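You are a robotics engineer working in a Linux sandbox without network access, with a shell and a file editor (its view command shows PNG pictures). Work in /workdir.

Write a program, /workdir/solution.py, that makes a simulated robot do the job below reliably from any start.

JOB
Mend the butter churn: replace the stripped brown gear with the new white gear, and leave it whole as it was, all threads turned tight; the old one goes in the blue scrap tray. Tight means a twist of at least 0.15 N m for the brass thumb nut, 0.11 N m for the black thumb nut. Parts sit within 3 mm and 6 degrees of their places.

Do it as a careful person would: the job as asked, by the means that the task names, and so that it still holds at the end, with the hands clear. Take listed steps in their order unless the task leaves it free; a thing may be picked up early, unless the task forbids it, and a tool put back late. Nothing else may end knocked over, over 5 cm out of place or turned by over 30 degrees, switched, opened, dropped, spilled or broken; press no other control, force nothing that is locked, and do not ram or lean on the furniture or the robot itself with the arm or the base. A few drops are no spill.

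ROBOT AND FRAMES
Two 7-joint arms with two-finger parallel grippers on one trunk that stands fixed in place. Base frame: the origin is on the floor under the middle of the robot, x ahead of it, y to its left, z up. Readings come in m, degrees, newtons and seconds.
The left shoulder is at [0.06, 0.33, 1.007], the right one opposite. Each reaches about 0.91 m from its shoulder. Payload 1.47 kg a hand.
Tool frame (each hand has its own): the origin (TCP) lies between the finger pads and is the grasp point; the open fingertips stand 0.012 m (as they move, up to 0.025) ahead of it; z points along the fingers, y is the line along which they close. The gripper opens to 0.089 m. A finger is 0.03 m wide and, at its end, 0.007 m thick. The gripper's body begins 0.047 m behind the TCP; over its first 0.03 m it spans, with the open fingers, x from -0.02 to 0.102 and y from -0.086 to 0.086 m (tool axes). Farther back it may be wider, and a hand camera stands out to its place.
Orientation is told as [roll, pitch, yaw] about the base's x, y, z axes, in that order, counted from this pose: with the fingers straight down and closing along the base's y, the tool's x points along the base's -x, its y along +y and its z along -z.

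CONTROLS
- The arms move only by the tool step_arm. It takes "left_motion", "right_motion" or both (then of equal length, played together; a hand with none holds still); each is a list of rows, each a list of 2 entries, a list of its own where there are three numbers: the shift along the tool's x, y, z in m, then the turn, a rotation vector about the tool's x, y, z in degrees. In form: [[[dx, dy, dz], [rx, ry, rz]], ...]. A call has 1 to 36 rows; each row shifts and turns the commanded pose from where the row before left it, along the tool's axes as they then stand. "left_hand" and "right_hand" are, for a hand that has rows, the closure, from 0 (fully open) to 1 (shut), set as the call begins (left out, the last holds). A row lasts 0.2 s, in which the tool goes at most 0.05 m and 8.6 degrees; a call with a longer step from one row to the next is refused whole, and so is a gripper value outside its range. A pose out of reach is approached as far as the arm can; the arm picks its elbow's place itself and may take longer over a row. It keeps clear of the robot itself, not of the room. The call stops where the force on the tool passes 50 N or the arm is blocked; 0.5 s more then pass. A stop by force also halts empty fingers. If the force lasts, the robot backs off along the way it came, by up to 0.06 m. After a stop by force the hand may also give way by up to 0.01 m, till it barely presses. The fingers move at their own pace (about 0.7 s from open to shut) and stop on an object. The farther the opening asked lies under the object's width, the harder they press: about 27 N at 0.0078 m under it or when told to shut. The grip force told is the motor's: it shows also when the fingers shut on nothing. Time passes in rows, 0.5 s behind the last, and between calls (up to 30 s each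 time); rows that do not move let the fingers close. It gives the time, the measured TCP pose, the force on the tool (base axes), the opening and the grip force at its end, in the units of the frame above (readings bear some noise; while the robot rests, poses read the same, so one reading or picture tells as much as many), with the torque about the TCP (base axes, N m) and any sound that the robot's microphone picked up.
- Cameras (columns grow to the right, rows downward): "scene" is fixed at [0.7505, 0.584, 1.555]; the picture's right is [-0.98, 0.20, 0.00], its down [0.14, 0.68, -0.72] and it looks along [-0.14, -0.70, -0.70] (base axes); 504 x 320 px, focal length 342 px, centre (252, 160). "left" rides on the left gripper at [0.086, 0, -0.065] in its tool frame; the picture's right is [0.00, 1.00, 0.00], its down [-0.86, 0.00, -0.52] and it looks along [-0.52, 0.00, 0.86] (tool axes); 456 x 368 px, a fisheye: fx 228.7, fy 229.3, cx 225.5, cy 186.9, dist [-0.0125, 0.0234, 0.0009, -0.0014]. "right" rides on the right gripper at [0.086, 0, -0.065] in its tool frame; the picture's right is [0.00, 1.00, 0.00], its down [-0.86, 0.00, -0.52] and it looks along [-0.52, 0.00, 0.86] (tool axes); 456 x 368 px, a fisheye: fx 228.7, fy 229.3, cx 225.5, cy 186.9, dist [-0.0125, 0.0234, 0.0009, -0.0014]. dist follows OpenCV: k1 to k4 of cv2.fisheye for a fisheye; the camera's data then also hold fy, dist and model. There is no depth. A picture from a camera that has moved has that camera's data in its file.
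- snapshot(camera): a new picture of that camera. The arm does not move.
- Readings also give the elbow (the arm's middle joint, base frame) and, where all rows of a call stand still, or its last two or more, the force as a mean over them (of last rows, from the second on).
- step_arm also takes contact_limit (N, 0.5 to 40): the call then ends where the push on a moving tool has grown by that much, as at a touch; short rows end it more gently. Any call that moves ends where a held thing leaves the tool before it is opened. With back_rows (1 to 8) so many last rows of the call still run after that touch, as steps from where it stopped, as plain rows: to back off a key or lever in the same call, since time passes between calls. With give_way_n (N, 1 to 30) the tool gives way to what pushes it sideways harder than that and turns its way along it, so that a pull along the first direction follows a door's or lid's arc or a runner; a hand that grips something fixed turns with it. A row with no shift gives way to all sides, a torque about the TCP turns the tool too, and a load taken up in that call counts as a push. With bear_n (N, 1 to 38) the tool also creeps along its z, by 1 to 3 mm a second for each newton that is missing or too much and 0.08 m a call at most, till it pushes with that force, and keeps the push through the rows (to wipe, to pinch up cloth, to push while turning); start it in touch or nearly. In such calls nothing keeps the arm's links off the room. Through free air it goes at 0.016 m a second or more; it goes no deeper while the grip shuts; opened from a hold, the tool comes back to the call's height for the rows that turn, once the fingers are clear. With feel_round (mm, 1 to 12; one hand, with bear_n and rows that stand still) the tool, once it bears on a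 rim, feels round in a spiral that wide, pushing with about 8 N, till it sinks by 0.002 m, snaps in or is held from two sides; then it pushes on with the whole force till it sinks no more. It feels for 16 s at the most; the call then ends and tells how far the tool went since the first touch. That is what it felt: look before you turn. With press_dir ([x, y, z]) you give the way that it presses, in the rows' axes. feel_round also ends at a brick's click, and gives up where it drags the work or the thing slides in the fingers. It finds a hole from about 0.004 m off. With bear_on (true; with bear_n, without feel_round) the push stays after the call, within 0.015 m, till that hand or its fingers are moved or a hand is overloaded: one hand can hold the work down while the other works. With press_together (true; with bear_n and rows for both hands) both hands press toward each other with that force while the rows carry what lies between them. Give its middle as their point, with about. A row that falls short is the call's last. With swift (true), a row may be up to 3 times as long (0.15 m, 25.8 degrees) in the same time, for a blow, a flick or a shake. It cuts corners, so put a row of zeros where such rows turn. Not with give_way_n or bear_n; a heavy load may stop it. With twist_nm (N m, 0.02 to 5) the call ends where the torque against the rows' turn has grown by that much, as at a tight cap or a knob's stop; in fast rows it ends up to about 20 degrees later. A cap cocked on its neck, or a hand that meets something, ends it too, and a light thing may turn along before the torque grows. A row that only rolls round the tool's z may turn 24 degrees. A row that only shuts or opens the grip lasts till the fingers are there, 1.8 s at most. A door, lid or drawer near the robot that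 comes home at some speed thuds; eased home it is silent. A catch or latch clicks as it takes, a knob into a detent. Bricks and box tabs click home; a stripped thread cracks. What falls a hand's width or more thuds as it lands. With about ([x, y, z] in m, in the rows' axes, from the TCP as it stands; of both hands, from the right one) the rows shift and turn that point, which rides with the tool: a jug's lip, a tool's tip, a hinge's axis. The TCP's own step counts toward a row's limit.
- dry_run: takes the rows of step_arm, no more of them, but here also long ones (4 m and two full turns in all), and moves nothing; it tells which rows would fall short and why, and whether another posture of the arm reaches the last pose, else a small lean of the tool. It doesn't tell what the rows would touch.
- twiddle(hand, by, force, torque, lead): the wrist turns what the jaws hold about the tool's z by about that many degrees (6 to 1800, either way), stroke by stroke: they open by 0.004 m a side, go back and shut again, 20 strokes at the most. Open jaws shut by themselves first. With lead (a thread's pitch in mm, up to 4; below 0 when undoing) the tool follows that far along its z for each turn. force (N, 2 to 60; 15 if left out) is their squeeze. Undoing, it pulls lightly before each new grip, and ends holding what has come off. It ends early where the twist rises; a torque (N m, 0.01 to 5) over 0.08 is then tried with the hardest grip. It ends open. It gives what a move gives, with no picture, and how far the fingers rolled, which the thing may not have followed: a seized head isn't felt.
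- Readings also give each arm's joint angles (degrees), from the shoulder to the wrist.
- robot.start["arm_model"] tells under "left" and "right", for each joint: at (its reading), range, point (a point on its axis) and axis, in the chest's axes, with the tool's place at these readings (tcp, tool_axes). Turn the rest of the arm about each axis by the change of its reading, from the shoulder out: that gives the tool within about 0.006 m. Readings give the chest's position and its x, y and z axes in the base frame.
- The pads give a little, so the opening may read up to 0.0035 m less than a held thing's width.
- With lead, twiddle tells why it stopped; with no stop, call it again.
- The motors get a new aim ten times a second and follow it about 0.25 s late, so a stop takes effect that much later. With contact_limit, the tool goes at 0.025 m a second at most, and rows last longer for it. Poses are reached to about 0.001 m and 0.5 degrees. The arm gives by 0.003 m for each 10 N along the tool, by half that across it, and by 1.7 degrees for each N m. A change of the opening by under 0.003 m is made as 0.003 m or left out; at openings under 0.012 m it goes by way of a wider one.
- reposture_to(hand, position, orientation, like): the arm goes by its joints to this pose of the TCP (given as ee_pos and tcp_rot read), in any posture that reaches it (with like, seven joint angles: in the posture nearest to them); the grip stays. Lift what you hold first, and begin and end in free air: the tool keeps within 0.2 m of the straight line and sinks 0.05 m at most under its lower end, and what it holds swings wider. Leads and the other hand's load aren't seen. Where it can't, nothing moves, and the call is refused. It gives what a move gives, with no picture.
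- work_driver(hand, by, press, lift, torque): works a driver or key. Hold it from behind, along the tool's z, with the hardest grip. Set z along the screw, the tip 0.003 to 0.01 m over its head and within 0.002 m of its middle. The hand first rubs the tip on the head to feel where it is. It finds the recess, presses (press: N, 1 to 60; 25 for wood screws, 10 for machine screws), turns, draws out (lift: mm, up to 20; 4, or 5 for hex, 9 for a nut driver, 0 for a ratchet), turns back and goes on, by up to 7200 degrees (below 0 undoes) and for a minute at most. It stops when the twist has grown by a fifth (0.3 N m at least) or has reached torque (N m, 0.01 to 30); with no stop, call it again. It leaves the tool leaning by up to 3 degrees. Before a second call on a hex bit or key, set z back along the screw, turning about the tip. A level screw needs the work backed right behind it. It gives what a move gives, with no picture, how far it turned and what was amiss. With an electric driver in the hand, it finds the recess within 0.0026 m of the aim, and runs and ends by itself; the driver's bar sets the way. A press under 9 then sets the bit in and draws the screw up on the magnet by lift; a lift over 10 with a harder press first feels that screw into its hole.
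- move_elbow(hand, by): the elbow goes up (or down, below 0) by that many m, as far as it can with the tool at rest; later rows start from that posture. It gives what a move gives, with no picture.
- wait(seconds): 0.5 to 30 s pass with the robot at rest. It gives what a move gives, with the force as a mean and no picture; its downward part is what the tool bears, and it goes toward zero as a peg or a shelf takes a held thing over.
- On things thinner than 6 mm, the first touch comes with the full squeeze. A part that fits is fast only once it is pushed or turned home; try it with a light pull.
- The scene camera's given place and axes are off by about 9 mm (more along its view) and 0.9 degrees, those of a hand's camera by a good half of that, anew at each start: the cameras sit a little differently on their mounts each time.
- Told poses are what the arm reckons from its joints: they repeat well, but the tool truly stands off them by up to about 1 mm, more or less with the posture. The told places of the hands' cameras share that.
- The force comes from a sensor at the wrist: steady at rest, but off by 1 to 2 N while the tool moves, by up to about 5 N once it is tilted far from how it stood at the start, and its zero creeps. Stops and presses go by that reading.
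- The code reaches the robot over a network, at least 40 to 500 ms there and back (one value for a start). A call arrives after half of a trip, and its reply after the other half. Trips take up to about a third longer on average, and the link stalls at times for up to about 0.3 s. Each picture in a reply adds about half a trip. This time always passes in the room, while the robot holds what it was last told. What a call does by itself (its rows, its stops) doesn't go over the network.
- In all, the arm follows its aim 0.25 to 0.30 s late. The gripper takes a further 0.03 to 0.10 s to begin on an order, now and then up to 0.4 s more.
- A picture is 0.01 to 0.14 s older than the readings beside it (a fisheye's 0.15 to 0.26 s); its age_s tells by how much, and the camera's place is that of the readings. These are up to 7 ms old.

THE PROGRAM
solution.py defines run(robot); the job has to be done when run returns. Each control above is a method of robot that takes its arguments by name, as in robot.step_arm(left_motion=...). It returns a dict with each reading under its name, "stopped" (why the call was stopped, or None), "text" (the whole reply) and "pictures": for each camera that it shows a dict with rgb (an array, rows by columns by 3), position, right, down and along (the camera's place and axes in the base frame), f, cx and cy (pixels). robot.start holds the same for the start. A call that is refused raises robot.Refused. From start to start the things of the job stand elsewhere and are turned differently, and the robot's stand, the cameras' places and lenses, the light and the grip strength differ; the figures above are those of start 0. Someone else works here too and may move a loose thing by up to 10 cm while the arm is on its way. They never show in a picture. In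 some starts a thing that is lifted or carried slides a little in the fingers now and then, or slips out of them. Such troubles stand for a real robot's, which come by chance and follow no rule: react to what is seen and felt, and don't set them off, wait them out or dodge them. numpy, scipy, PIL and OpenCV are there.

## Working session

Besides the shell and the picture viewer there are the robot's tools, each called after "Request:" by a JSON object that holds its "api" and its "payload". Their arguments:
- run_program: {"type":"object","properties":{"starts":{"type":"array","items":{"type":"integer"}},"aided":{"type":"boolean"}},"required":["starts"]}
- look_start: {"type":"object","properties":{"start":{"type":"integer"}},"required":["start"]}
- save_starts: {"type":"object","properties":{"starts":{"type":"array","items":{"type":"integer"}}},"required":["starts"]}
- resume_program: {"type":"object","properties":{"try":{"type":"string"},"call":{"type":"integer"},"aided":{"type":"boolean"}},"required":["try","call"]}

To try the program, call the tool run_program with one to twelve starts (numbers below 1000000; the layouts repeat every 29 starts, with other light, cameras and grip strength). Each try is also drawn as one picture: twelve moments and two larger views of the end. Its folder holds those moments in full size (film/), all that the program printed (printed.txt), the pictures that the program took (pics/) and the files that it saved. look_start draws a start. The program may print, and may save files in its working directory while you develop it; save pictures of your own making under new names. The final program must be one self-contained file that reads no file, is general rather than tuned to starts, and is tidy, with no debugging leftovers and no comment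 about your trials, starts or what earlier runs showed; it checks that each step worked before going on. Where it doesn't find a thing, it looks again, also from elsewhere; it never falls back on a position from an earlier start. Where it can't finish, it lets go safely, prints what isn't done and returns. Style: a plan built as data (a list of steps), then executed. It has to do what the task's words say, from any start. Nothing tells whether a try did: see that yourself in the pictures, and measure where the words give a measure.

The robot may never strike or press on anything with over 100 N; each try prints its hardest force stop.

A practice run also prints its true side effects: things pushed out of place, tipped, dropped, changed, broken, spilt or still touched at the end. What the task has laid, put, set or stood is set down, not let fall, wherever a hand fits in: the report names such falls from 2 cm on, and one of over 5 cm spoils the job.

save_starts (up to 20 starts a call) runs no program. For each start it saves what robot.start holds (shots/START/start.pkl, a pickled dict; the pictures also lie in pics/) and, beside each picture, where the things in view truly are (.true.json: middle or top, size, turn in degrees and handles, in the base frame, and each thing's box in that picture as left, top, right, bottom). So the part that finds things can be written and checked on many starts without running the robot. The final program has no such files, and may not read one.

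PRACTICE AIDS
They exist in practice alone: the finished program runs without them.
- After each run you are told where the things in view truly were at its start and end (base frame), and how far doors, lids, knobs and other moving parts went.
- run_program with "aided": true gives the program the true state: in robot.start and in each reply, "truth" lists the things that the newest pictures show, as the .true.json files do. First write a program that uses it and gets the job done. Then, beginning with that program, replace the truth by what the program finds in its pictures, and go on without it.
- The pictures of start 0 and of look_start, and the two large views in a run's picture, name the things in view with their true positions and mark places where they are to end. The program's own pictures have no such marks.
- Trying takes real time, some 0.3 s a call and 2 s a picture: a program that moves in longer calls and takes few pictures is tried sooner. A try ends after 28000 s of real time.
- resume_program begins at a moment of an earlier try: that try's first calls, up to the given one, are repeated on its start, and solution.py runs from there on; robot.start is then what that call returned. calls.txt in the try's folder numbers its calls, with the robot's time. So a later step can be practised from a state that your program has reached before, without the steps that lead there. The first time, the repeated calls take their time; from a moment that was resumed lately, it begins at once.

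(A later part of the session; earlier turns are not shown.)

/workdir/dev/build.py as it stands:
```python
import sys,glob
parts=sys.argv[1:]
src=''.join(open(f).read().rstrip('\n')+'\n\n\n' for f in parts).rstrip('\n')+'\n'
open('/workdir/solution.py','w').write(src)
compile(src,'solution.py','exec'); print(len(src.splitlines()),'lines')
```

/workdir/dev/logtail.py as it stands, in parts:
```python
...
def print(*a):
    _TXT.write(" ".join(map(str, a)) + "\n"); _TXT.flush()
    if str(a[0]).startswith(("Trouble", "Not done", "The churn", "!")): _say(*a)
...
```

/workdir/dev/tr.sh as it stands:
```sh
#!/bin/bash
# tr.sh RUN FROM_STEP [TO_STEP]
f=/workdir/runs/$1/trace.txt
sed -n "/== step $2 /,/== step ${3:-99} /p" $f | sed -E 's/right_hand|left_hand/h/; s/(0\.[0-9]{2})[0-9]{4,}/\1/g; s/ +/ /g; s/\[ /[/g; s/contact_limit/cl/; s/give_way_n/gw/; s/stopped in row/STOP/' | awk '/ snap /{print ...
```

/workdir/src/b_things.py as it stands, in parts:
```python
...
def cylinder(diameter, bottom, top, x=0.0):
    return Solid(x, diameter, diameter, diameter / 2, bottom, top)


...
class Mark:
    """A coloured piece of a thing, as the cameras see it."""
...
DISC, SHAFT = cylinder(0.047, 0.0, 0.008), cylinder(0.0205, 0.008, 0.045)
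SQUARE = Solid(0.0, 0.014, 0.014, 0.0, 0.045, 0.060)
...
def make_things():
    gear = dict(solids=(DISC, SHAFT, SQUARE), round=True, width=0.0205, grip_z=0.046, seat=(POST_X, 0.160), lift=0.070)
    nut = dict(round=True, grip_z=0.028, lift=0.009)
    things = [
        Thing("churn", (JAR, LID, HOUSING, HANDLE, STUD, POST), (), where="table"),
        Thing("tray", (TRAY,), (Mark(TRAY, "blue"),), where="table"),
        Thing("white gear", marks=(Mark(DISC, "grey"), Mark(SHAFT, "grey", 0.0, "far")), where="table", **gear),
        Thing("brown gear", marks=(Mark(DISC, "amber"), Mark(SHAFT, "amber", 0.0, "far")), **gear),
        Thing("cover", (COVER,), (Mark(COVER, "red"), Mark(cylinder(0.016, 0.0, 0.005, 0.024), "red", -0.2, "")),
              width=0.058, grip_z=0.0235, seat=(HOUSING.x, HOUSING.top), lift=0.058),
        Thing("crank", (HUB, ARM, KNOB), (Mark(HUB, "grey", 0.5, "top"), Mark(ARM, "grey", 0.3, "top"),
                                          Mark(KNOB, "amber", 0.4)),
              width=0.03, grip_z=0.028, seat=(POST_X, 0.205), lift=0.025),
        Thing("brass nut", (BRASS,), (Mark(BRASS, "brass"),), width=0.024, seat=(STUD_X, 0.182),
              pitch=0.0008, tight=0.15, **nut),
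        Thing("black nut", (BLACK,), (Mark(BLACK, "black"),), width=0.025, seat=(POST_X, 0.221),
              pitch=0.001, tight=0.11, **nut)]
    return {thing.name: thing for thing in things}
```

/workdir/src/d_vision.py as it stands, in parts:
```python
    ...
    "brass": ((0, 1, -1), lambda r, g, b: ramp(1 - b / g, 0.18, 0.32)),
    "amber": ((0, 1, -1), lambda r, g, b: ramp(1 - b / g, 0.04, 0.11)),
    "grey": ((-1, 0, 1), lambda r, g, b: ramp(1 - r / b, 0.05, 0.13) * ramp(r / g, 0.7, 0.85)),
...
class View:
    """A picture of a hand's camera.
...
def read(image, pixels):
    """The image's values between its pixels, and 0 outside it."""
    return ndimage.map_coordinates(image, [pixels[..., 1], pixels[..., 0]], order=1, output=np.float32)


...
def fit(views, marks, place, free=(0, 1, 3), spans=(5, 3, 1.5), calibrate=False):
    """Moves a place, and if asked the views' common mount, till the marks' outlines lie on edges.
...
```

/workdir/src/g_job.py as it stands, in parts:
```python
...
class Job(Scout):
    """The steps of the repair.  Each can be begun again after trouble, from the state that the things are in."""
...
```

View /tmp/m.png

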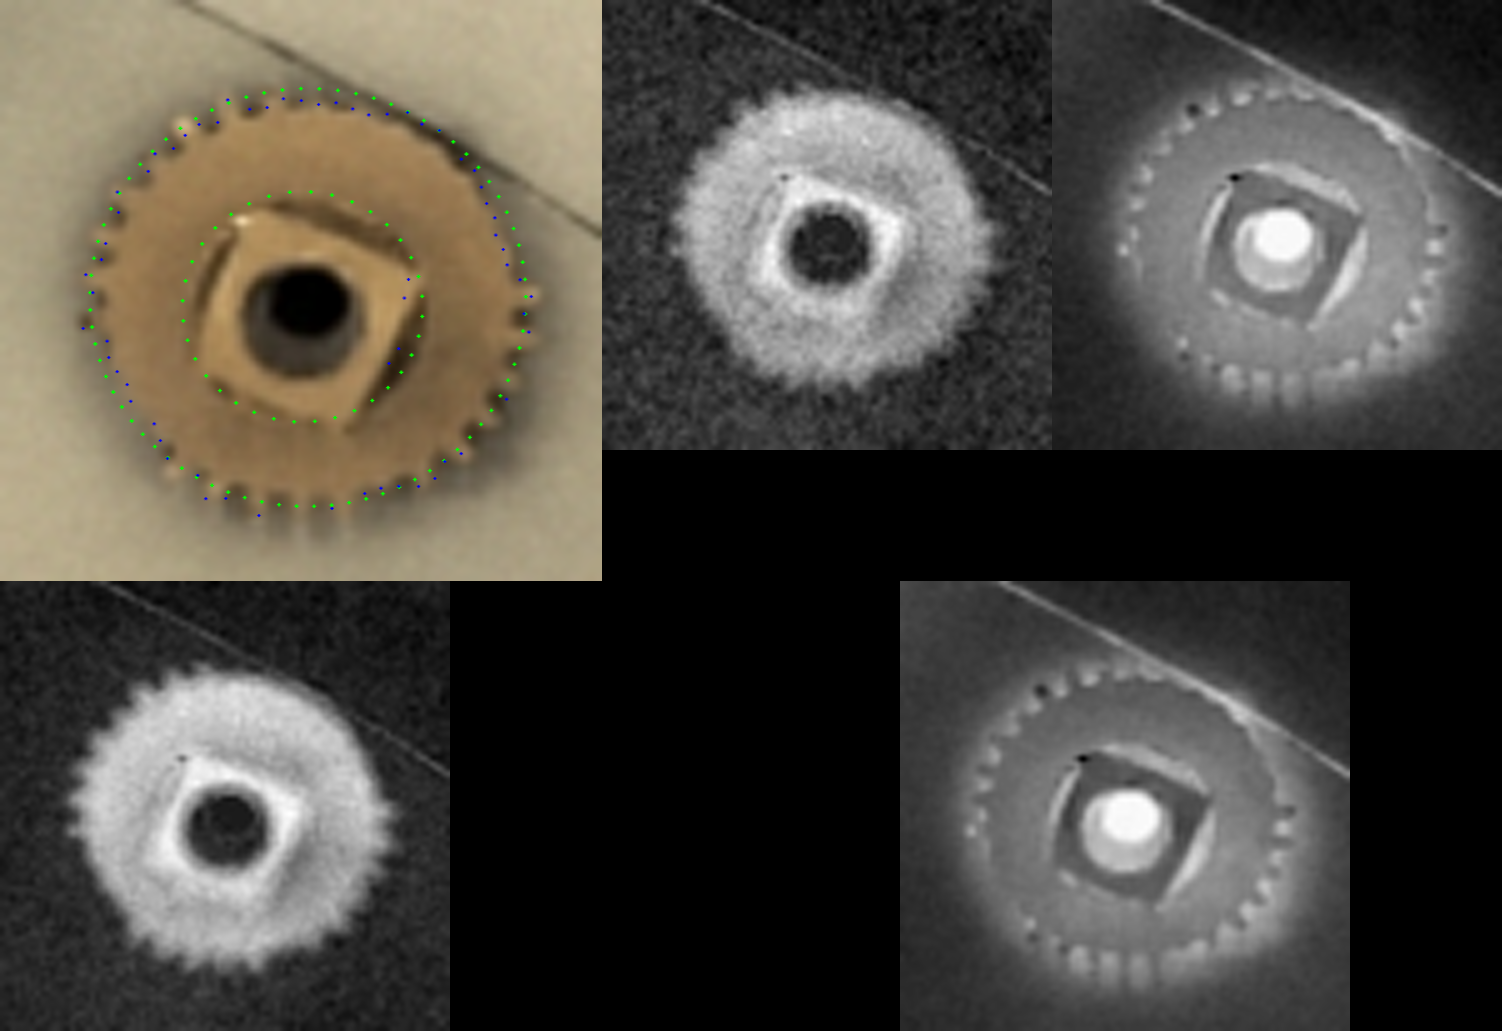

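```bash
cd /workdir && python3 - <<'EOF'
p='src/d_vision.py'; s=open(p).read()
s=s.replace('"amber": ((0, 1, -1)','"amber": ((1, 0, -1)')
open(p,'w').write(s)
p='src/b_things.py'; s=open(p).read()
s=s.replace('Mark(SHAFT, "grey", 0.0, "far")','bore').replace('Mark(SHAFT, "amber", 0.0, "far")','bore')
s=s.replace('''    nut = dict(round''','''    bore = Mark(cylinder(0.009, SQUARE.top, SQUARE.top), "black", 0.0, "top")
    nut = dict(round''')
open(p,'w').write(s)
EOF
cat > /tmp/a.py <<'EOF'
exec(open('/workdir/dev/env.py').read())
d=pickle.load(open('runs/022_start29/log.pkl','rb'))
e=d['log'][12]; T=make_things(); g=T['brown gear']
v=View(e['pic'],e['mount']); pl=np.array([0.6126,0.0353,0.7396,0])
for D in (0.044,0.045,0.046,0.047):
  for b in (0.008,0.0085,0.009):
    m=(Mark(cylinder(D,0,0.008),'amber'),Mark(cylinder(b,0.06,0.06),'black',0,'top'))
    print(D,b,*fit([v],m,pl,free=(0,1)), fit([v],m[1:],pl,free=(0,1)))
EOF
python3 /tmp/a.py
```

```text
0.044 0.008 [0.612  0.0352 0.7396 0.    ] 0.6321463364362717 (array([0.6117, 0.0353, 0.7396, 0.    ]), 0.5714285714285714)
0.044 0.0085 [0.612  0.035  0.7396 0.    ] 0.6433394536375999 (array([0.6118, 0.0351, 0.7396, 0.    ]), 0.7857142857142857)
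0.044 0.009 [0.6119 0.0349 0.7396 0.    ] 0.7009480291604996 (array([0.6118, 0.0348, 0.7396, 0.    ]), 0.9285714285714286)
0.045 0.008 [0.612  0.035  0.7396 0.    ] 0.6562964364886283 (array([0.6117, 0.0353, 0.7396, 0.    ]), 0.5714285714285714)
0.045 0.0085 [0.612  0.0349 0.7396 0.    ] 0.7440900656580925 (array([0.6118, 0.0351, 0.7396, 0.    ]), 0.7857142857142857)
0.045 0.009 [0.6119 0.0348 0.7396 0.    ] 0.7670714032649993 (array([0.6118, 0.0348, 0.7396, 0.    ]), 0.9285714285714286)
0.046 0.008 [0.6119 0.0347 0.7396 0.    ] 0.6722003364792237 (array([0.6117, 0.0353, 0.7396, 0.    ]), 0.5714285714285714)
0.046 0.0085 [0.6119 0.0347 0.7396 0.    ] 0.7268049986316607 (array([0.6118, 0.0351, 0.7396, 0.    ]), 0.7857142857142857)
0.046 0.009 [0.6119 0.0347 0.7396 0.    ] 0.7751915686978743 (array([0.6118, 0.0348, 0.7396, 0.    ]), 0.9285714285714286)
0.047 0.008 [0.6116 0.0346 0.7396 0.    ] 0.6027470758328071 (array([0.6117, 0.0353, 0.7396, 0.    ]), 0.5714285714285714)
0.047 0.0085 [0.6117 0.0346 0.7396 0.    ] 0.6747559300408914 (array([0.6118, 0.0351, 0.7396, 0.    ]), 0.7857142857142857)
0.047 0.009 [0.6118 0.0347 0.7396 0.    ] 0.7825032759171265 (array([0.6118, 0.0348, 0.7396, 0.    ]), 0.9285714285714286)
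```

```bash
cd /workdir && sed -i 's/cylinder(0.009, SQUARE.top/cylinder(0.0093, SQUARE.top/' src/b_things.py && python3 dev/resume.py 022_start29 7 && python3 dev/build.py src/*.py dev/logtail.py /tmp/res.py
```

```text
resume at call 120
1325 lines
```

Request:
{"api": "resume_program", "payload": {"try": "022_start29", "call": 120, "aided": true}}

```text
start 29: the program ran to its end; ended at 393 s after 37 calls; force stops 0; side effects: churn gear is still touched; picture: runs/023_start29/film.png
truly, at the start (base frame, m): butter churn middle [0.626, -0.189, 0.855], turned -106.0 degrees; new white gear middle [0.843, 0.022, 0.77], turned 73.0 degrees; gear cover middle [0.615, -0.227, 0.917], turned -106.0 degrees; churn crank middle [0.6, -0.281, 0.963], turned -106.0 degrees; brass thumb nut middle [0.626, -0.19, 0.929], turned -106.0 degrees; black thumb nut middle [0.609, -0.251, 0.969], turned -106.0 degrees; stripped brown gear middle [0.609, -0.251, 0.93], turned -106.0 degrees; churn scrap top [0.619, 0.16, 0.744], turned -95.0 degrees; blue scrap tray middle [0.619, 0.16, 0.751], turned -95.0 degrees
truly, at the end (base frame, m): butter churn middle [0.626, -0.189, 0.855], turned -106.0 degrees; new white gear middle [0.842, 0.022, 0.795], turned 73.0 degrees; gear cover middle [0.746, -0.385, 0.745], turned 166.0 degrees; churn crank middle [0.638, -0.447, 0.762], turned -179.0 degrees; brass thumb nut middle [0.582, -0.505, 0.747], turned 140.0 degrees; black thumb nut middle [0.58, -0.384, 0.748], turned 54.0 degrees; stripped brown gear middle [0.619, 0.16, 0.774], turned -69.0 degrees; churn scrap top [0.619, 0.16, 0.744], turned -95.0 degrees; blue scrap tray middle [0.619, 0.16, 0.751], turned -95.0 degrees; butter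 churn leaflet middle [1.032, -0.273, 0.873], turned -110.0 degrees
Trouble at 'fit the white gear': the left hand has no clear way
Not done: fit the white gear; fit the cover; screw on the brass nut; fit the crank; screw on the black nut; take the hands away
```

```bash
cd /workdir && dev/tr.sh 023_start29 7 | tail -n +13 | cut -c1-170
```

```text
#129 t338 r put>release>grip 1r {'h': 0.47} p[0.6106 0.0354 0.7867] r[-0.1 0.3 -150. ] F[-0.1 0.1 0.3] T[-0.02 -0.02 0. ] w0.0461 j3 13.7 
#130 t340 r put>release>move 2r {} p[0.6101 0.035 0.8412] r[-0.1 0.3 -150. ] F[-0.2 0. 0. ] T[-0.01 -0.02 0. ] w0.0461 j3 14.4 
#131 t342 r locate>go>move 6r {} p[0.539 -0.0121 0.8643] r[-0.1 0.3 -150. ] F[0. 0.1 0.2] T[-0.02 0.01 0. ] w0.0461 j3 16.3 
#132 snap 1 scrap>pick>locate>snap [buttec [0.626 -0.189 0.8
 search 0.94 [0.6104 0.0354 0.7396 0. ]
 fit 0.8 [0.6106 0.0348 0.7396 0. ] 
 note brown gear [0.6106 0.0348 0.7396 0. ]
#133 t344 r come_down>go>move 6r {'h': 0.47} p[0.5984 0.0282 0.8389] r[-0.2 14.9 -150.1] F[0. 0.2 0.2] T[-0.02 0. -0.01] w0.0461 j3 13.6 
#134 t347 r pick>come_down>move 12r {'cl': 5} p[0.6109 0.0354 0.7857] r[-0.2 14.9 -150.1] F[-0.2 0.2 0.3] T[-0.03 -0.02 -0.01] w0.0461 j3 11.7 
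#135 t349 r pick>seize>grip 1r {'h': 1.0} p[0.6109 0.0353 0.7858] r[-0.2 14.9 -150.1] F[0. 0.4 0.5] T[-0.06 0.02 -0.01] w0.0191 j3 11.7 
#136 t350 r scrap>pick>move 3r {} p[0.6104 0.0347 0.8102] r[-0.2 14.9 -150.1] F[0. 0.1 0. ] T[-0.01 0.01 -0.01] w0.0191 j3 12.5 
#137 t352 r locate>go>move 7r {} p[0.5668 0.1094 0.8823] r[-0.1 11.9 -139.1] F[0. 0.1 0.1] T[-0.02 0. -0.01] w0.0191 j3 17.6 
#138 snap 2 scrap>locate>snap [buttec [0.626 -0.189 0.855] -
 search 0.98 [0.618 0.159 0.7396 82.5 ]
 fit 0.91 [0.6175 0.1594 0.7396 84.0355] 
 note tray [0.6175 0.1594 0.7396 84.0355]
#139 t355 r put>go>move 5r {} p[0.6181 0.1595 0.8223] r[0. 15.1 -134.9] F[-0.1 0.1 0. ] T[-0.01 -0.02 -0.01] w0.0191 j3 16.4 
#140 t358 r put>feel>move 11r {'cl': 3} p[0.6186 0.1601 0.7897] r[0. 15.1 -135. ] F[-0.2 0.1 0.7] T[-0.03 0. -0.01] w0.0191 j3 15.7 STOP 11 (right hand): the force on the
#141 t359 r put>release>grip 1r {'h': 0.47} p[0.6186 0.1601 0.7897] r[0. 15.1 -135. ] F[0. 0.2 0.1] T[-0.03 -0.01 -0.01] w0.0461 j3 15.7 
#142 t360 r put>release>move 2r {} p[0.6083 0.1491 0.8422] r[-0.1 15.1 -135. ] F[0.2 0.1 -0.3] T[0. 0.04 0. ] w0.0461 j3 16.8 
== step 8 install ('white gear',)
#143 t365 r locate>go>move 18r {} p[0.3893 -0.2805 1.127 ] r[0. 0.1 179.8] F[-0.1 0.2 0.3] T[-0.04 -0.02 -0.01] w0.0461 j3 3.8 
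#144 t367 l locate>go>move 10r {} p[0.5363 0.1844 0.987 ] r[0. 0.4 163.4] F[-0.1 -0.8 -0.2] T[0.13 -0.01 0.01] w0.0887 j3 5.0 
#145 snap 3 ready>calibrate>locate>snap [buttec [0.626 -0.18
 search 0.77 [0.6175 0.1574 0.7396 82.5 ]
 fit 1.0 [0.6181 0.1569 0.7396 84.9477] 
 note tray [0.6181 0.1569 0.7396 84.9477]
#146 t372 l locate>go>move 14r {} p[0.6261 0.2223 0.9157] r[0.1 0.2 82.9] F[-0.4 -0.7 0.4] T[0.11 -0.06 0.01] w0.0887 j3 9.8 
#147 snap 4 ready>calibrate>locate>snap [buttec [0.626 -0.18
 search 0.77 [0.6161 0.1609 0.7396 82.5 ]
 fit 0.99 [0.6161 0.1604 0.7396 84.9517] 
 note tray [0.6161 0.1604 0.7396 84.9517]
#148 t376 l locate>go>move 14r {} p[0.5491 0.1809 0.8397] r[0.1 12.1 163. ] F[-0.2 -1. 0. ] T[0.16 -0.03 0.05] w0.0887 j3 1.6 
#149 snap 5 ready>calibrate>locate>snap [buttec [0.626 -0.18
 search 0.78 [0.6181 0.1564 0.7396 82.5 ]
 fit 0.62 [0.6181 0.1563 0.7396 85.6604] 
 note tray [0.6181 0.1563 0.7396 85.6604]
#150 t380 l locate>go>move 14r {} p[0.6024 0.1245 0.8757] r[0.2 -0.1 -117.2] F[0.1 -0.7 -0.1] T[0.12 0.03 0.01] w0.0887 j3 -8.4 
#151 snap 6 ready>calibrate>locate>snap [buttec [0.626 -0.18
 search 0.78 [0.6221 0.1583 0.7396 82.5 ]
 fit 0.82 [0.6225 0.1578 0.7396 84.8758] 
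 note tray [0.6225 0.1578 0.7396 84.8758]
 fit 1.0 [0.6193 0.1598 0.7396 84.6068] [-0.0038 0.0003 -0.0032 -0.2018 -0.0462 0.3459 -0.2027]
 note tray [0.6193 0.1598 0.7396 84.6068]
#152 t384 l locate>go>move 13r {} p[0.7589 0.0461 0.8422] r[1.5 11.8 165.2] F[-0.3 -0.5 0.2] T[0.09 -0.03 0.03] w0.0887 j3 5.8 
#153 snap 7 fetch>pick>locate>snap [buttec [0.626 -0.189 0.8
 search 0.95 [0.843 0.022 0.7396 0. ]
 fit 0.56 [0.843 0.0221 0.7396 0. ] 
 note white gear [0.843 0.0221 0.7396 0. ]
#154 t387 l come_down>go>move 7r {'h': 0.47} p[0.8102 0.0309 0.8292] r[0.1 38. 165. ] F[-0.4 -0.2 -0.4] T[0. -0.08 0.05] w0.0464 j3 -1.4 
#155 t390 l pick>come_down>move 13r {'cl': 5} p[0.843 0.0217 0.7856] r[0.2 38. 165.1] F[-0.1 -0.6 0. ] T[0.06 -0.01 0.07] w0.0464 j3 -0.1 
#156 t392 l pick>seize>grip 1r {'h': 1.0} p[0.8431 0.0217 0.7859] r[0.2 38. 165.1] F[-0.1 -0.6 -0.1] T[0.05 -0.01 0.07] w0.02 j3 -0.2 
#157 t393 l fetch>pick>move 3r {} p[0.8431 0.0218 0.8104] r[0.2 38. 165.1] F[-0.3 0. -0.4] T[-0.01 -0.04 0.02] w0.02 j3 0.1 
Trouble at 'fit the white gear': the left hand has no clear way
Not done: fit the white gear; fit the cover; screw on the brass nut; fit the crank; screw on the black nut; take the hands away
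```

View /workdir/runs/023_start29/film.png

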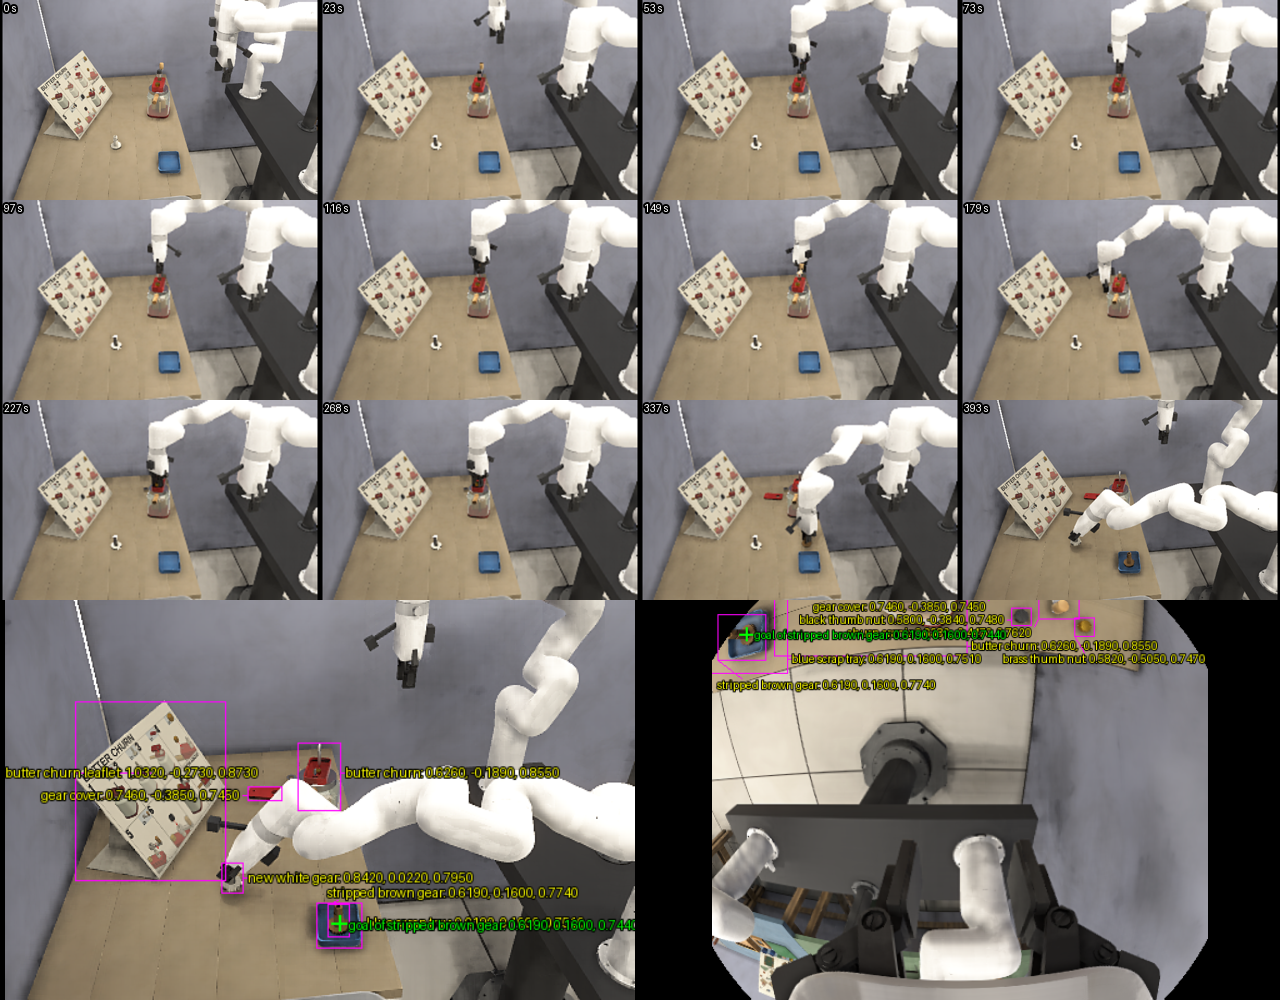

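```bash
cd /workdir && cat > dev/short.py <<'EOF'
PLAN = PLAN[:4]
Job.remove = lambda self, name: None
EOF
python3 dev/build.py src/*.py dev/logtail.py dev/short.py
```

```text
1312 lines
```

Request:
{"api": "run_program", "payload": {"starts": [30,31,32,33,34,35,36,37,38,39,40,41], "aided": true}}

```text
start 30: the program ran to its end; ended at 44 s after 19 calls; force stops 0; side effects: none; picture: runs/024_start30/film.png
truly, at the start (base frame, m): butter churn middle [0.71, -0.173, 0.855], turned -106.0 degrees; new white gear middle [0.797, 0.103, 0.77], turned -151.0 degrees; gear cover middle [0.7, -0.211, 0.917], turned -106.0 degrees; churn crank middle [0.684, -0.266, 0.963], turned -106.0 degrees; brass thumb nut middle [0.71, -0.175, 0.929], turned -106.0 degrees; black thumb nut middle [0.693, -0.235, 0.969], turned -106.0 degrees; stripped brown gear middle [0.693, -0.235, 0.93], turned -106.0 degrees; churn scrap top [0.674, 0.277, 0.744], turned -86.0 degrees
truly, at the end (base frame, m): butter churn middle [0.71, -0.173, 0.855], turned -106.0 degrees; new white gear middle [0.797, 0.103, 0.77], turned -151.0 degrees; gear cover middle [0.7, -0.211, 0.917], turned -106.0 degrees; churn crank middle [0.684, -0.266, 0.964], turned -106.0 degrees; brass thumb nut middle [0.71, -0.175, 0.929], turned -106.0 degrees; black thumb nut middle [0.693, -0.235, 0.969], turned -106.0 degrees; stripped brown gear middle [0.693, -0.235, 0.93], turned -106.0 degrees; churn scrap top [0.674, 0.277, 0.744], turned -86.0 degrees
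The churn is mended.

start 31: the program ran to its end; ended at 43 s after 21 calls; force stops 0; side effects: none; picture: runs/024_start31/film.png
truly, at the start (base frame, m): butter churn middle [0.742, -0.33, 0.855], turned -142.0 degrees; new white gear middle [0.888, -0.11, 0.77], turned -100.0 degrees; gear cover middle [0.711, -0.354, 0.917], turned -142.0 degrees; churn crank middle [0.666, -0.389, 0.963], turned -142.0 degrees; brass thumb nut middle [0.74, -0.331, 0.929], turned -142.0 degrees; black thumb nut middle [0.691, -0.37, 0.969], turned -142.0 degrees; stripped brown gear middle [0.691, -0.37, 0.93], turned -142.0 degrees; churn scrap top [0.644, 0.11, 0.744], turned -56.0 degrees; blue scrap tray middle [0.644, 0.11, 0.751], turned -56.0 degrees
truly, at the end (base frame, m): butter churn middle [0.742, -0.33, 0.855], turned -142.0 degrees; new white gear middle [0.888, -0.11, 0.77], turned -100.0 degrees; gear cover middle [0.711, -0.354, 0.917], turned -142.0 degrees; churn crank middle [0.666, -0.389, 0.964], turned -142.0 degrees; brass thumb nut middle [0.74, -0.331, 0.929], turned -142.0 degrees; black thumb nut middle [0.691, -0.37, 0.969], turned -142.0 degrees; stripped brown gear middle [0.691, -0.37, 0.93], turned -142.0 degrees; churn scrap top [0.644, 0.11, 0.744], turned -56.0 degrees; butter churn leaflet middle [1.023, -0.367, 0.873], turned -91.0 degrees
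The churn is mended.

start 32: the program ran to its end; ended at 37 s after 19 calls; force stops 0; side effects: none; picture: runs/024_start32/film.png
truly, at the start (base frame, m): butter churn middle [0.603, -0.122, 0.855], turned -67.0 degrees; new white gear middle [0.754, -0.137, 0.77], turned 127.0 degrees; gear cover middle [0.619, -0.159, 0.917], turned -67.0 degrees; churn crank middle [0.641, -0.211, 0.963], turned -67.0 degrees; brass thumb nut middle [0.604, -0.124, 0.929], turned -67.0 degrees; black thumb nut middle [0.628, -0.182, 0.969], turned -67.0 degrees; stripped brown gear middle [0.628, -0.182, 0.93], turned -67.0 degrees; churn scrap top [0.807, 0.214, 0.744], turned -118.0 degrees
truly, at the end (base frame, m): butter churn middle [0.603, -0.122, 0.855], turned -67.0 degrees; new white gear middle [0.754, -0.137, 0.77], turned 127.0 degrees; gear cover middle [0.619, -0.159, 0.917], turned -67.0 degrees; churn crank middle [0.641, -0.211, 0.964], turned -67.0 degrees; brass thumb nut middle [0.604, -0.124, 0.929], turned -67.0 degrees; black thumb nut middle [0.628, -0.182, 0.969], turned -67.0 degrees; stripped brown gear middle [0.628, -0.182, 0.93], turned -67.0 degrees; churn scrap top [0.807, 0.214, 0.744], turned -118.0 degrees; butter churn leaflet middle [1.008, -0.308, 0.873], turned -86.0 degrees
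The churn is mended.

start 33: the program ran to its end; ended at 42 s after 19 calls; force stops 0; side effects: none; picture: runs/024_start33/film.png
truly, at the start (base frame, m): butter churn middle [0.669, -0.22, 0.855], turned -89.0 degrees; new white gear middle [0.802, 0.001, 0.77], turned -166.0 degrees; gear cover middle [0.669, -0.26, 0.917], turned -89.0 degrees; churn crank middle [0.669, -0.316, 0.963], turned -89.0 degrees; brass thumb nut middle [0.669, -0.222, 0.929], turned -89.0 degrees; black thumb nut middle [0.669, -0.285, 0.969], turned -89.0 degrees; stripped brown gear middle [0.669, -0.285, 0.93], turned -89.0 degrees; churn scrap top [0.706, 0.305, 0.744], turned -90.0 degrees
truly, at the end (base frame, m): butter churn middle [0.669, -0.22, 0.855], turned -89.0 degrees; new white gear middle [0.802, 0.001, 0.77], turned -166.0 degrees; gear cover middle [0.669, -0.26, 0.917], turned -89.0 degrees; churn crank middle [0.669, -0.316, 0.963], turned -89.0 degrees; brass thumb nut middle [0.669, -0.222, 0.929], turned -89.0 degrees; black thumb nut middle [0.669, -0.285, 0.969], turned -89.0 degrees; stripped brown gear middle [0.669, -0.285, 0.93], turned -89.0 degrees; churn scrap top [0.706, 0.305, 0.744], turned -90.0 degrees; butter churn leaflet middle [0.983, -0.097, 0.873], turned -88.0 degrees
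Trouble at 'measure the churn': the black nut isn't felt
Not done: measure the churn; take off the black nut

start 34: the program ran to its end; ended at 39 s after 19 calls; force stops 0; side effects: none; picture: runs/024_start34/film.png
truly, at the start (base frame, m): butter churn middle [0.688, -0.193, 0.855], turned -127.0 degrees; new white gear middle [0.849, -0.252, 0.77], turned -127.0 degrees; gear cover middle [0.664, -0.224, 0.917], turned -127.0 degrees; churn crank middle [0.631, -0.27, 0.963], turned -127.0 degrees; brass thumb nut middle [0.687, -0.194, 0.929], turned -127.0 degrees; black thumb nut middle [0.649, -0.244, 0.969], turned -127.0 degrees; stripped brown gear middle [0.649, -0.244, 0.93], turned -127.0 degrees; churn scrap top [0.74, 0.189, 0.744], turned -98.0 degrees
truly, at the end (base frame, m): butter churn middle [0.688, -0.193, 0.855], turned -127.0 degrees; new white gear middle [0.849, -0.252, 0.77], turned -127.0 degrees; gear cover middle [0.664, -0.224, 0.917], turned -127.0 degrees; churn crank middle [0.631, -0.27, 0.964], turned -127.0 degrees; brass thumb nut middle [0.687, -0.194, 0.929], turned -127.0 degrees; black thumb nut middle [0.649, -0.244, 0.969], turned -127.0 degrees; stripped brown gear middle [0.649, -0.244, 0.93], turned -127.0 degrees; churn scrap top [0.74, 0.189, 0.744], turned -98.0 degrees; butter churn leaflet middle [1.045, -0.26, 0.873], turned -80.0 degrees
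The churn is mended.

start 35: the program ran to its end; ended at 47 s after 21 calls; force stops 0; side effects: none; picture: runs/024_start35/film.png
truly, at the start (base frame, m): butter churn middle [0.699, -0.197, 0.855], turned -87.0 degrees; new white gear middle [0.675, 0.093, 0.77], turned -60.0 degrees; gear cover middle [0.701, -0.236, 0.917], turned -87.0 degrees; churn crank middle [0.704, -0.293, 0.963], turned -87.0 degrees; brass thumb nut middle [0.699, -0.198, 0.929], turned -87.0 degrees; black thumb nut middle [0.702, -0.261, 0.969], turned -87.0 degrees; stripped brown gear middle [0.702, -0.261, 0.93], turned -87.0 degrees; churn scrap top [0.752, 0.402, 0.744], turned -91.0 degrees
truly, at the end (base frame, m): butter churn middle [0.699, -0.197, 0.855], turned -87.0 degrees; new white gear middle [0.675, 0.093, 0.77], turned -60.0 degrees; gear cover middle [0.701, -0.236, 0.917], turned -87.0 degrees; churn crank middle [0.704, -0.293, 0.963], turned -87.0 degrees; brass thumb nut middle [0.699, -0.198, 0.929], turned -87.0 degrees; black thumb nut middle [0.702, -0.261, 0.969], turned -87.0 degrees; stripped brown gear middle [0.702, -0.261, 0.93], turned -87.0 degrees; churn scrap top [0.752, 0.402, 0.744], turned -91.0 degrees; butter churn leaflet middle [0.98, -0.095, 0.873], turned -84.0 degrees
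Trouble at 'measure the churn': the black nut isn't felt
Not done: measure the churn; take off the black nut

start 36: the program ran to its end; ended at 45 s after 19 calls; force stops 0; side effects: none; picture: runs/024_start36/film.png
truly, at the start (base frame, m): butter churn middle [0.682, -0.209, 0.855], turned -72.0 degrees; new white gear middle [0.868, -0.075, 0.77], turned 40.0 degrees; gear cover middle [0.694, -0.246, 0.917], turned -72.0 degrees; churn crank middle [0.712, -0.3, 0.963], turned -72.0 degrees; brass thumb nut middle [0.682, -0.21, 0.929], turned -72.0 degrees; black thumb nut middle [0.702, -0.27, 0.969], turned -72.0 degrees; stripped brown gear middle [0.702, -0.27, 0.93], turned -72.0 degrees; churn scrap top [0.679, 0.186, 0.744], turned -117.0 degrees
truly, at the end (base frame, m): butter churn middle [0.682, -0.209, 0.855], turned -72.0 degrees; new white gear middle [0.868, -0.075, 0.77], turned 40.0 degrees; gear cover middle [0.694, -0.246, 0.917], turned -72.0 degrees; churn crank middle [0.712, -0.3, 0.964], turned -72.0 degrees; brass thumb nut middle [0.682, -0.21, 0.929], turned -72.0 degrees; black thumb nut middle [0.702, -0.27, 0.969], turned -72.0 degrees; stripped brown gear middle [0.702, -0.27, 0.93], turned -72.0 degrees; churn scrap top [0.679, 0.186, 0.744], turned -117.0 degrees; butter churn leaflet middle [1.057, -0.152, 0.873], turned -89.0 degrees
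The churn is mended.

start 37: the program ran to its end; ended at 41 s after 19 calls; force stops 0; side effects: none; picture: runs/024_start37/film.png
truly, at the start (base frame, m): butter churn middle [0.64, -0.103, 0.855], turned -49.0 degrees; new white gear middle [0.768, 0.092, 0.77], turned 35.0 degrees; gear cover middle [0.666, -0.133, 0.917], turned -49.0 degrees; churn crank middle [0.703, -0.176, 0.963], turned -49.0 degrees; brass thumb nut middle [0.641, -0.105, 0.929], turned -49.0 degrees; black thumb nut middle [0.682, -0.152, 0.969], turned -49.0 degrees; stripped brown gear middle [0.682, -0.152, 0.93], turned -49.0 degrees; churn scrap top [0.767, 0.219, 0.744], turned 175.0 degrees
truly, at the end (base frame, m): butter churn middle [0.64, -0.103, 0.855], turned -49.0 degrees; new white gear middle [0.768, 0.092, 0.77], turned 35.0 degrees; gear cover middle [0.666, -0.133, 0.917], turned -49.0 degrees; churn crank middle [0.703, -0.176, 0.963], turned -49.0 degrees; brass thumb nut middle [0.641, -0.105, 0.929], turned -49.0 degrees; black thumb nut middle [0.682, -0.152, 0.969], turned -49.0 degrees; stripped brown gear middle [0.682, -0.152, 0.93], turned -49.0 degrees; churn scrap top [0.767, 0.219, 0.744], turned 175.0 degrees; blue scrap tray middle [0.767, 0.219, 0.751], turned 175.0 degrees
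Trouble at 'measure the churn': the black nut isn't felt
Not done: measure the churn; take off the black nut

start 38: the program ran to its end; ended at 40 s after 19 calls; force stops 0; side effects: none; picture: runs/024_start38/film.png
truly, at the start (base frame, m): butter churn middle [0.69, -0.202, 0.855], turned -102.0 degrees; new white gear middle [0.784, 0.1, 0.77], turned -91.0 degrees; gear cover middle [0.682, -0.241, 0.917], turned -102.0 degrees; churn crank middle [0.67, -0.296, 0.963], turned -102.0 degrees; brass thumb nut middle [0.69, -0.204, 0.929], turned -102.0 degrees; black thumb nut middle [0.677, -0.265, 0.969], turned -102.0 degrees; stripped brown gear middle [0.677, -0.265, 0.93], turned -102.0 degrees; churn scrap top [0.71, 0.285, 0.744], turned -95.0 degrees
truly, at the end (base frame, m): butter churn middle [0.69, -0.202, 0.855], turned -102.0 degrees; new white gear middle [0.784, 0.1, 0.77], turned -91.0 degrees; gear cover middle [0.682, -0.241, 0.917], turned -102.0 degrees; churn crank middle [0.67, -0.296, 0.963], turned -102.0 degrees; brass thumb nut middle [0.69, -0.204, 0.929], turned -102.0 degrees; black thumb nut middle [0.677, -0.265, 0.969], turned -102.0 degrees; stripped brown gear middle [0.677, -0.265, 0.93], turned -102.0 degrees; churn scrap top [0.71, 0.285, 0.744], turned -95.0 degrees; butter churn leaflet middle [0.959, -0.159, 0.873], turned -87.0 degrees
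Trouble at 'measure the churn': the black nut isn't felt
Not done: measure the churn; take off the black nut

start 39: the program ran to its end; ended at 43 s after 19 calls; force stops 0; side effects: none; picture: runs/024_start39/film.png
truly, at the start (base frame, m): butter churn middle [0.67, -0.117, 0.855], turned -84.0 degrees; new white gear middle [0.612, 0.148, 0.77], turned -83.0 degrees; gear cover middle [0.674, -0.156, 0.917], turned -84.0 degrees; churn crank middle [0.68, -0.212, 0.963], turned -84.0 degrees; brass thumb nut middle [0.67, -0.118, 0.929], turned -84.0 degrees; black thumb nut middle [0.676, -0.181, 0.969], turned -84.0 degrees; stripped brown gear middle [0.676, -0.181, 0.93], turned -84.0 degrees; churn scrap top [0.822, 0.267, 0.744], turned -95.0 degrees
truly, at the end (base frame, m): butter churn middle [0.67, -0.117, 0.855], turned -84.0 degrees; new white gear middle [0.612, 0.148, 0.77], turned -83.0 degrees; gear cover middle [0.674, -0.156, 0.917], turned -84.0 degrees; churn crank middle [0.68, -0.212, 0.963], turned -84.0 degrees; brass thumb nut middle [0.67, -0.118, 0.929], turned -84.0 degrees; black thumb nut middle [0.676, -0.181, 0.969], turned -84.0 degrees; stripped brown gear middle [0.676, -0.181, 0.93], turned -84.0 degrees; churn scrap top [0.822, 0.267, 0.744], turned -95.0 degrees; butter churn leaflet middle [1.03, -0.085, 0.873], turned -96.0 degrees
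Trouble at 'measure the churn': the black nut isn't felt
Not done: measure the churn; take off the black nut

start 40: the program ran to its end; ended at 43 s after 19 calls; force stops 0; side effects: none; picture: runs/024_start40/film.png
truly, at the start (base frame, m): butter churn middle [0.605, -0.101, 0.855], turned -87.0 degrees; new white gear middle [0.731, -0.204, 0.77], turned 178.0 degrees; gear cover middle [0.607, -0.141, 0.917], turned -87.0 degrees; churn crank middle [0.609, -0.197, 0.963], turned -87.0 degrees; brass thumb nut middle [0.605, -0.103, 0.929], turned -87.0 degrees; black thumb nut middle [0.608, -0.166, 0.969], turned -87.0 degrees; stripped brown gear middle [0.608, -0.166, 0.93], turned -87.0 degrees; churn scrap top [0.602, 0.197, 0.744], turned -85.0 degrees
truly, at the end (base frame, m): butter churn middle [0.605, -0.101, 0.855], turned -87.0 degrees; new white gear middle [0.731, -0.204, 0.77], turned 178.0 degrees; gear cover middle [0.607, -0.141, 0.917], turned -87.0 degrees; churn crank middle [0.609, -0.197, 0.963], turned -87.0 degrees; brass thumb nut middle [0.605, -0.103, 0.929], turned -87.0 degrees; black thumb nut middle [0.608, -0.166, 0.969], turned -87.0 degrees; stripped brown gear middle [0.608, -0.166, 0.93], turned -87.0 degrees; churn scrap top [0.602, 0.197, 0.744], turned -85.0 degrees; butter churn leaflet middle [0.933, -0.276, 0.873], turned -71.0 degrees; blue scrap tray middle [0.602, 0.197, 0.751], turned -85.0 degrees
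Trouble at 'measure the churn': the black nut isn't felt
Not done: measure the churn; take off the black nut

start 41: the program ran to its end; ended at 43 s after 21 calls; force stops 0; side effects: none; picture: runs/024_start41/film.png
truly, at the start (base frame, m): butter churn middle [0.696, -0.318, 0.855], turned -98.0 degrees; new white gear middle [0.72, 0.01, 0.77], turned 23.0 degrees; gear cover middle [0.691, -0.357, 0.917], turned -98.0 degrees; churn crank middle [0.683, -0.413, 0.963], turned -98.0 degrees; brass thumb nut middle [0.696, -0.32, 0.929], turned -98.0 degrees; black thumb nut middle [0.688, -0.382, 0.969], turned -98.0 degrees; stripped brown gear middle [0.688, -0.382, 0.93], turned -98.0 degrees; churn scrap top [0.762, 0.192, 0.744], turned -104.0 degrees
truly, at the end (base frame, m): butter churn middle [0.696, -0.318, 0.855], turned -98.0 degrees; new white gear middle [0.72, 0.01, 0.77], turned 23.0 degrees; gear cover middle [0.691, -0.357, 0.917], turned -98.0 degrees; churn crank middle [0.683, -0.413, 0.963], turned -98.0 degrees; brass thumb nut middle [0.696, -0.32, 0.929], turned -98.0 degrees; black thumb nut middle [0.688, -0.382, 0.969], turned -98.0 degrees; stripped brown gear middle [0.688, -0.382, 0.93], turned -98.0 degrees; churn scrap top [0.762, 0.192, 0.744], turned -104.0 degrees; butter churn leaflet middle [0.946, -0.355, 0.873], turned -93.0 degrees
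Trouble at 'measure the churn': the black nut isn't felt
Not done: measure the churn; take off the black nut
```

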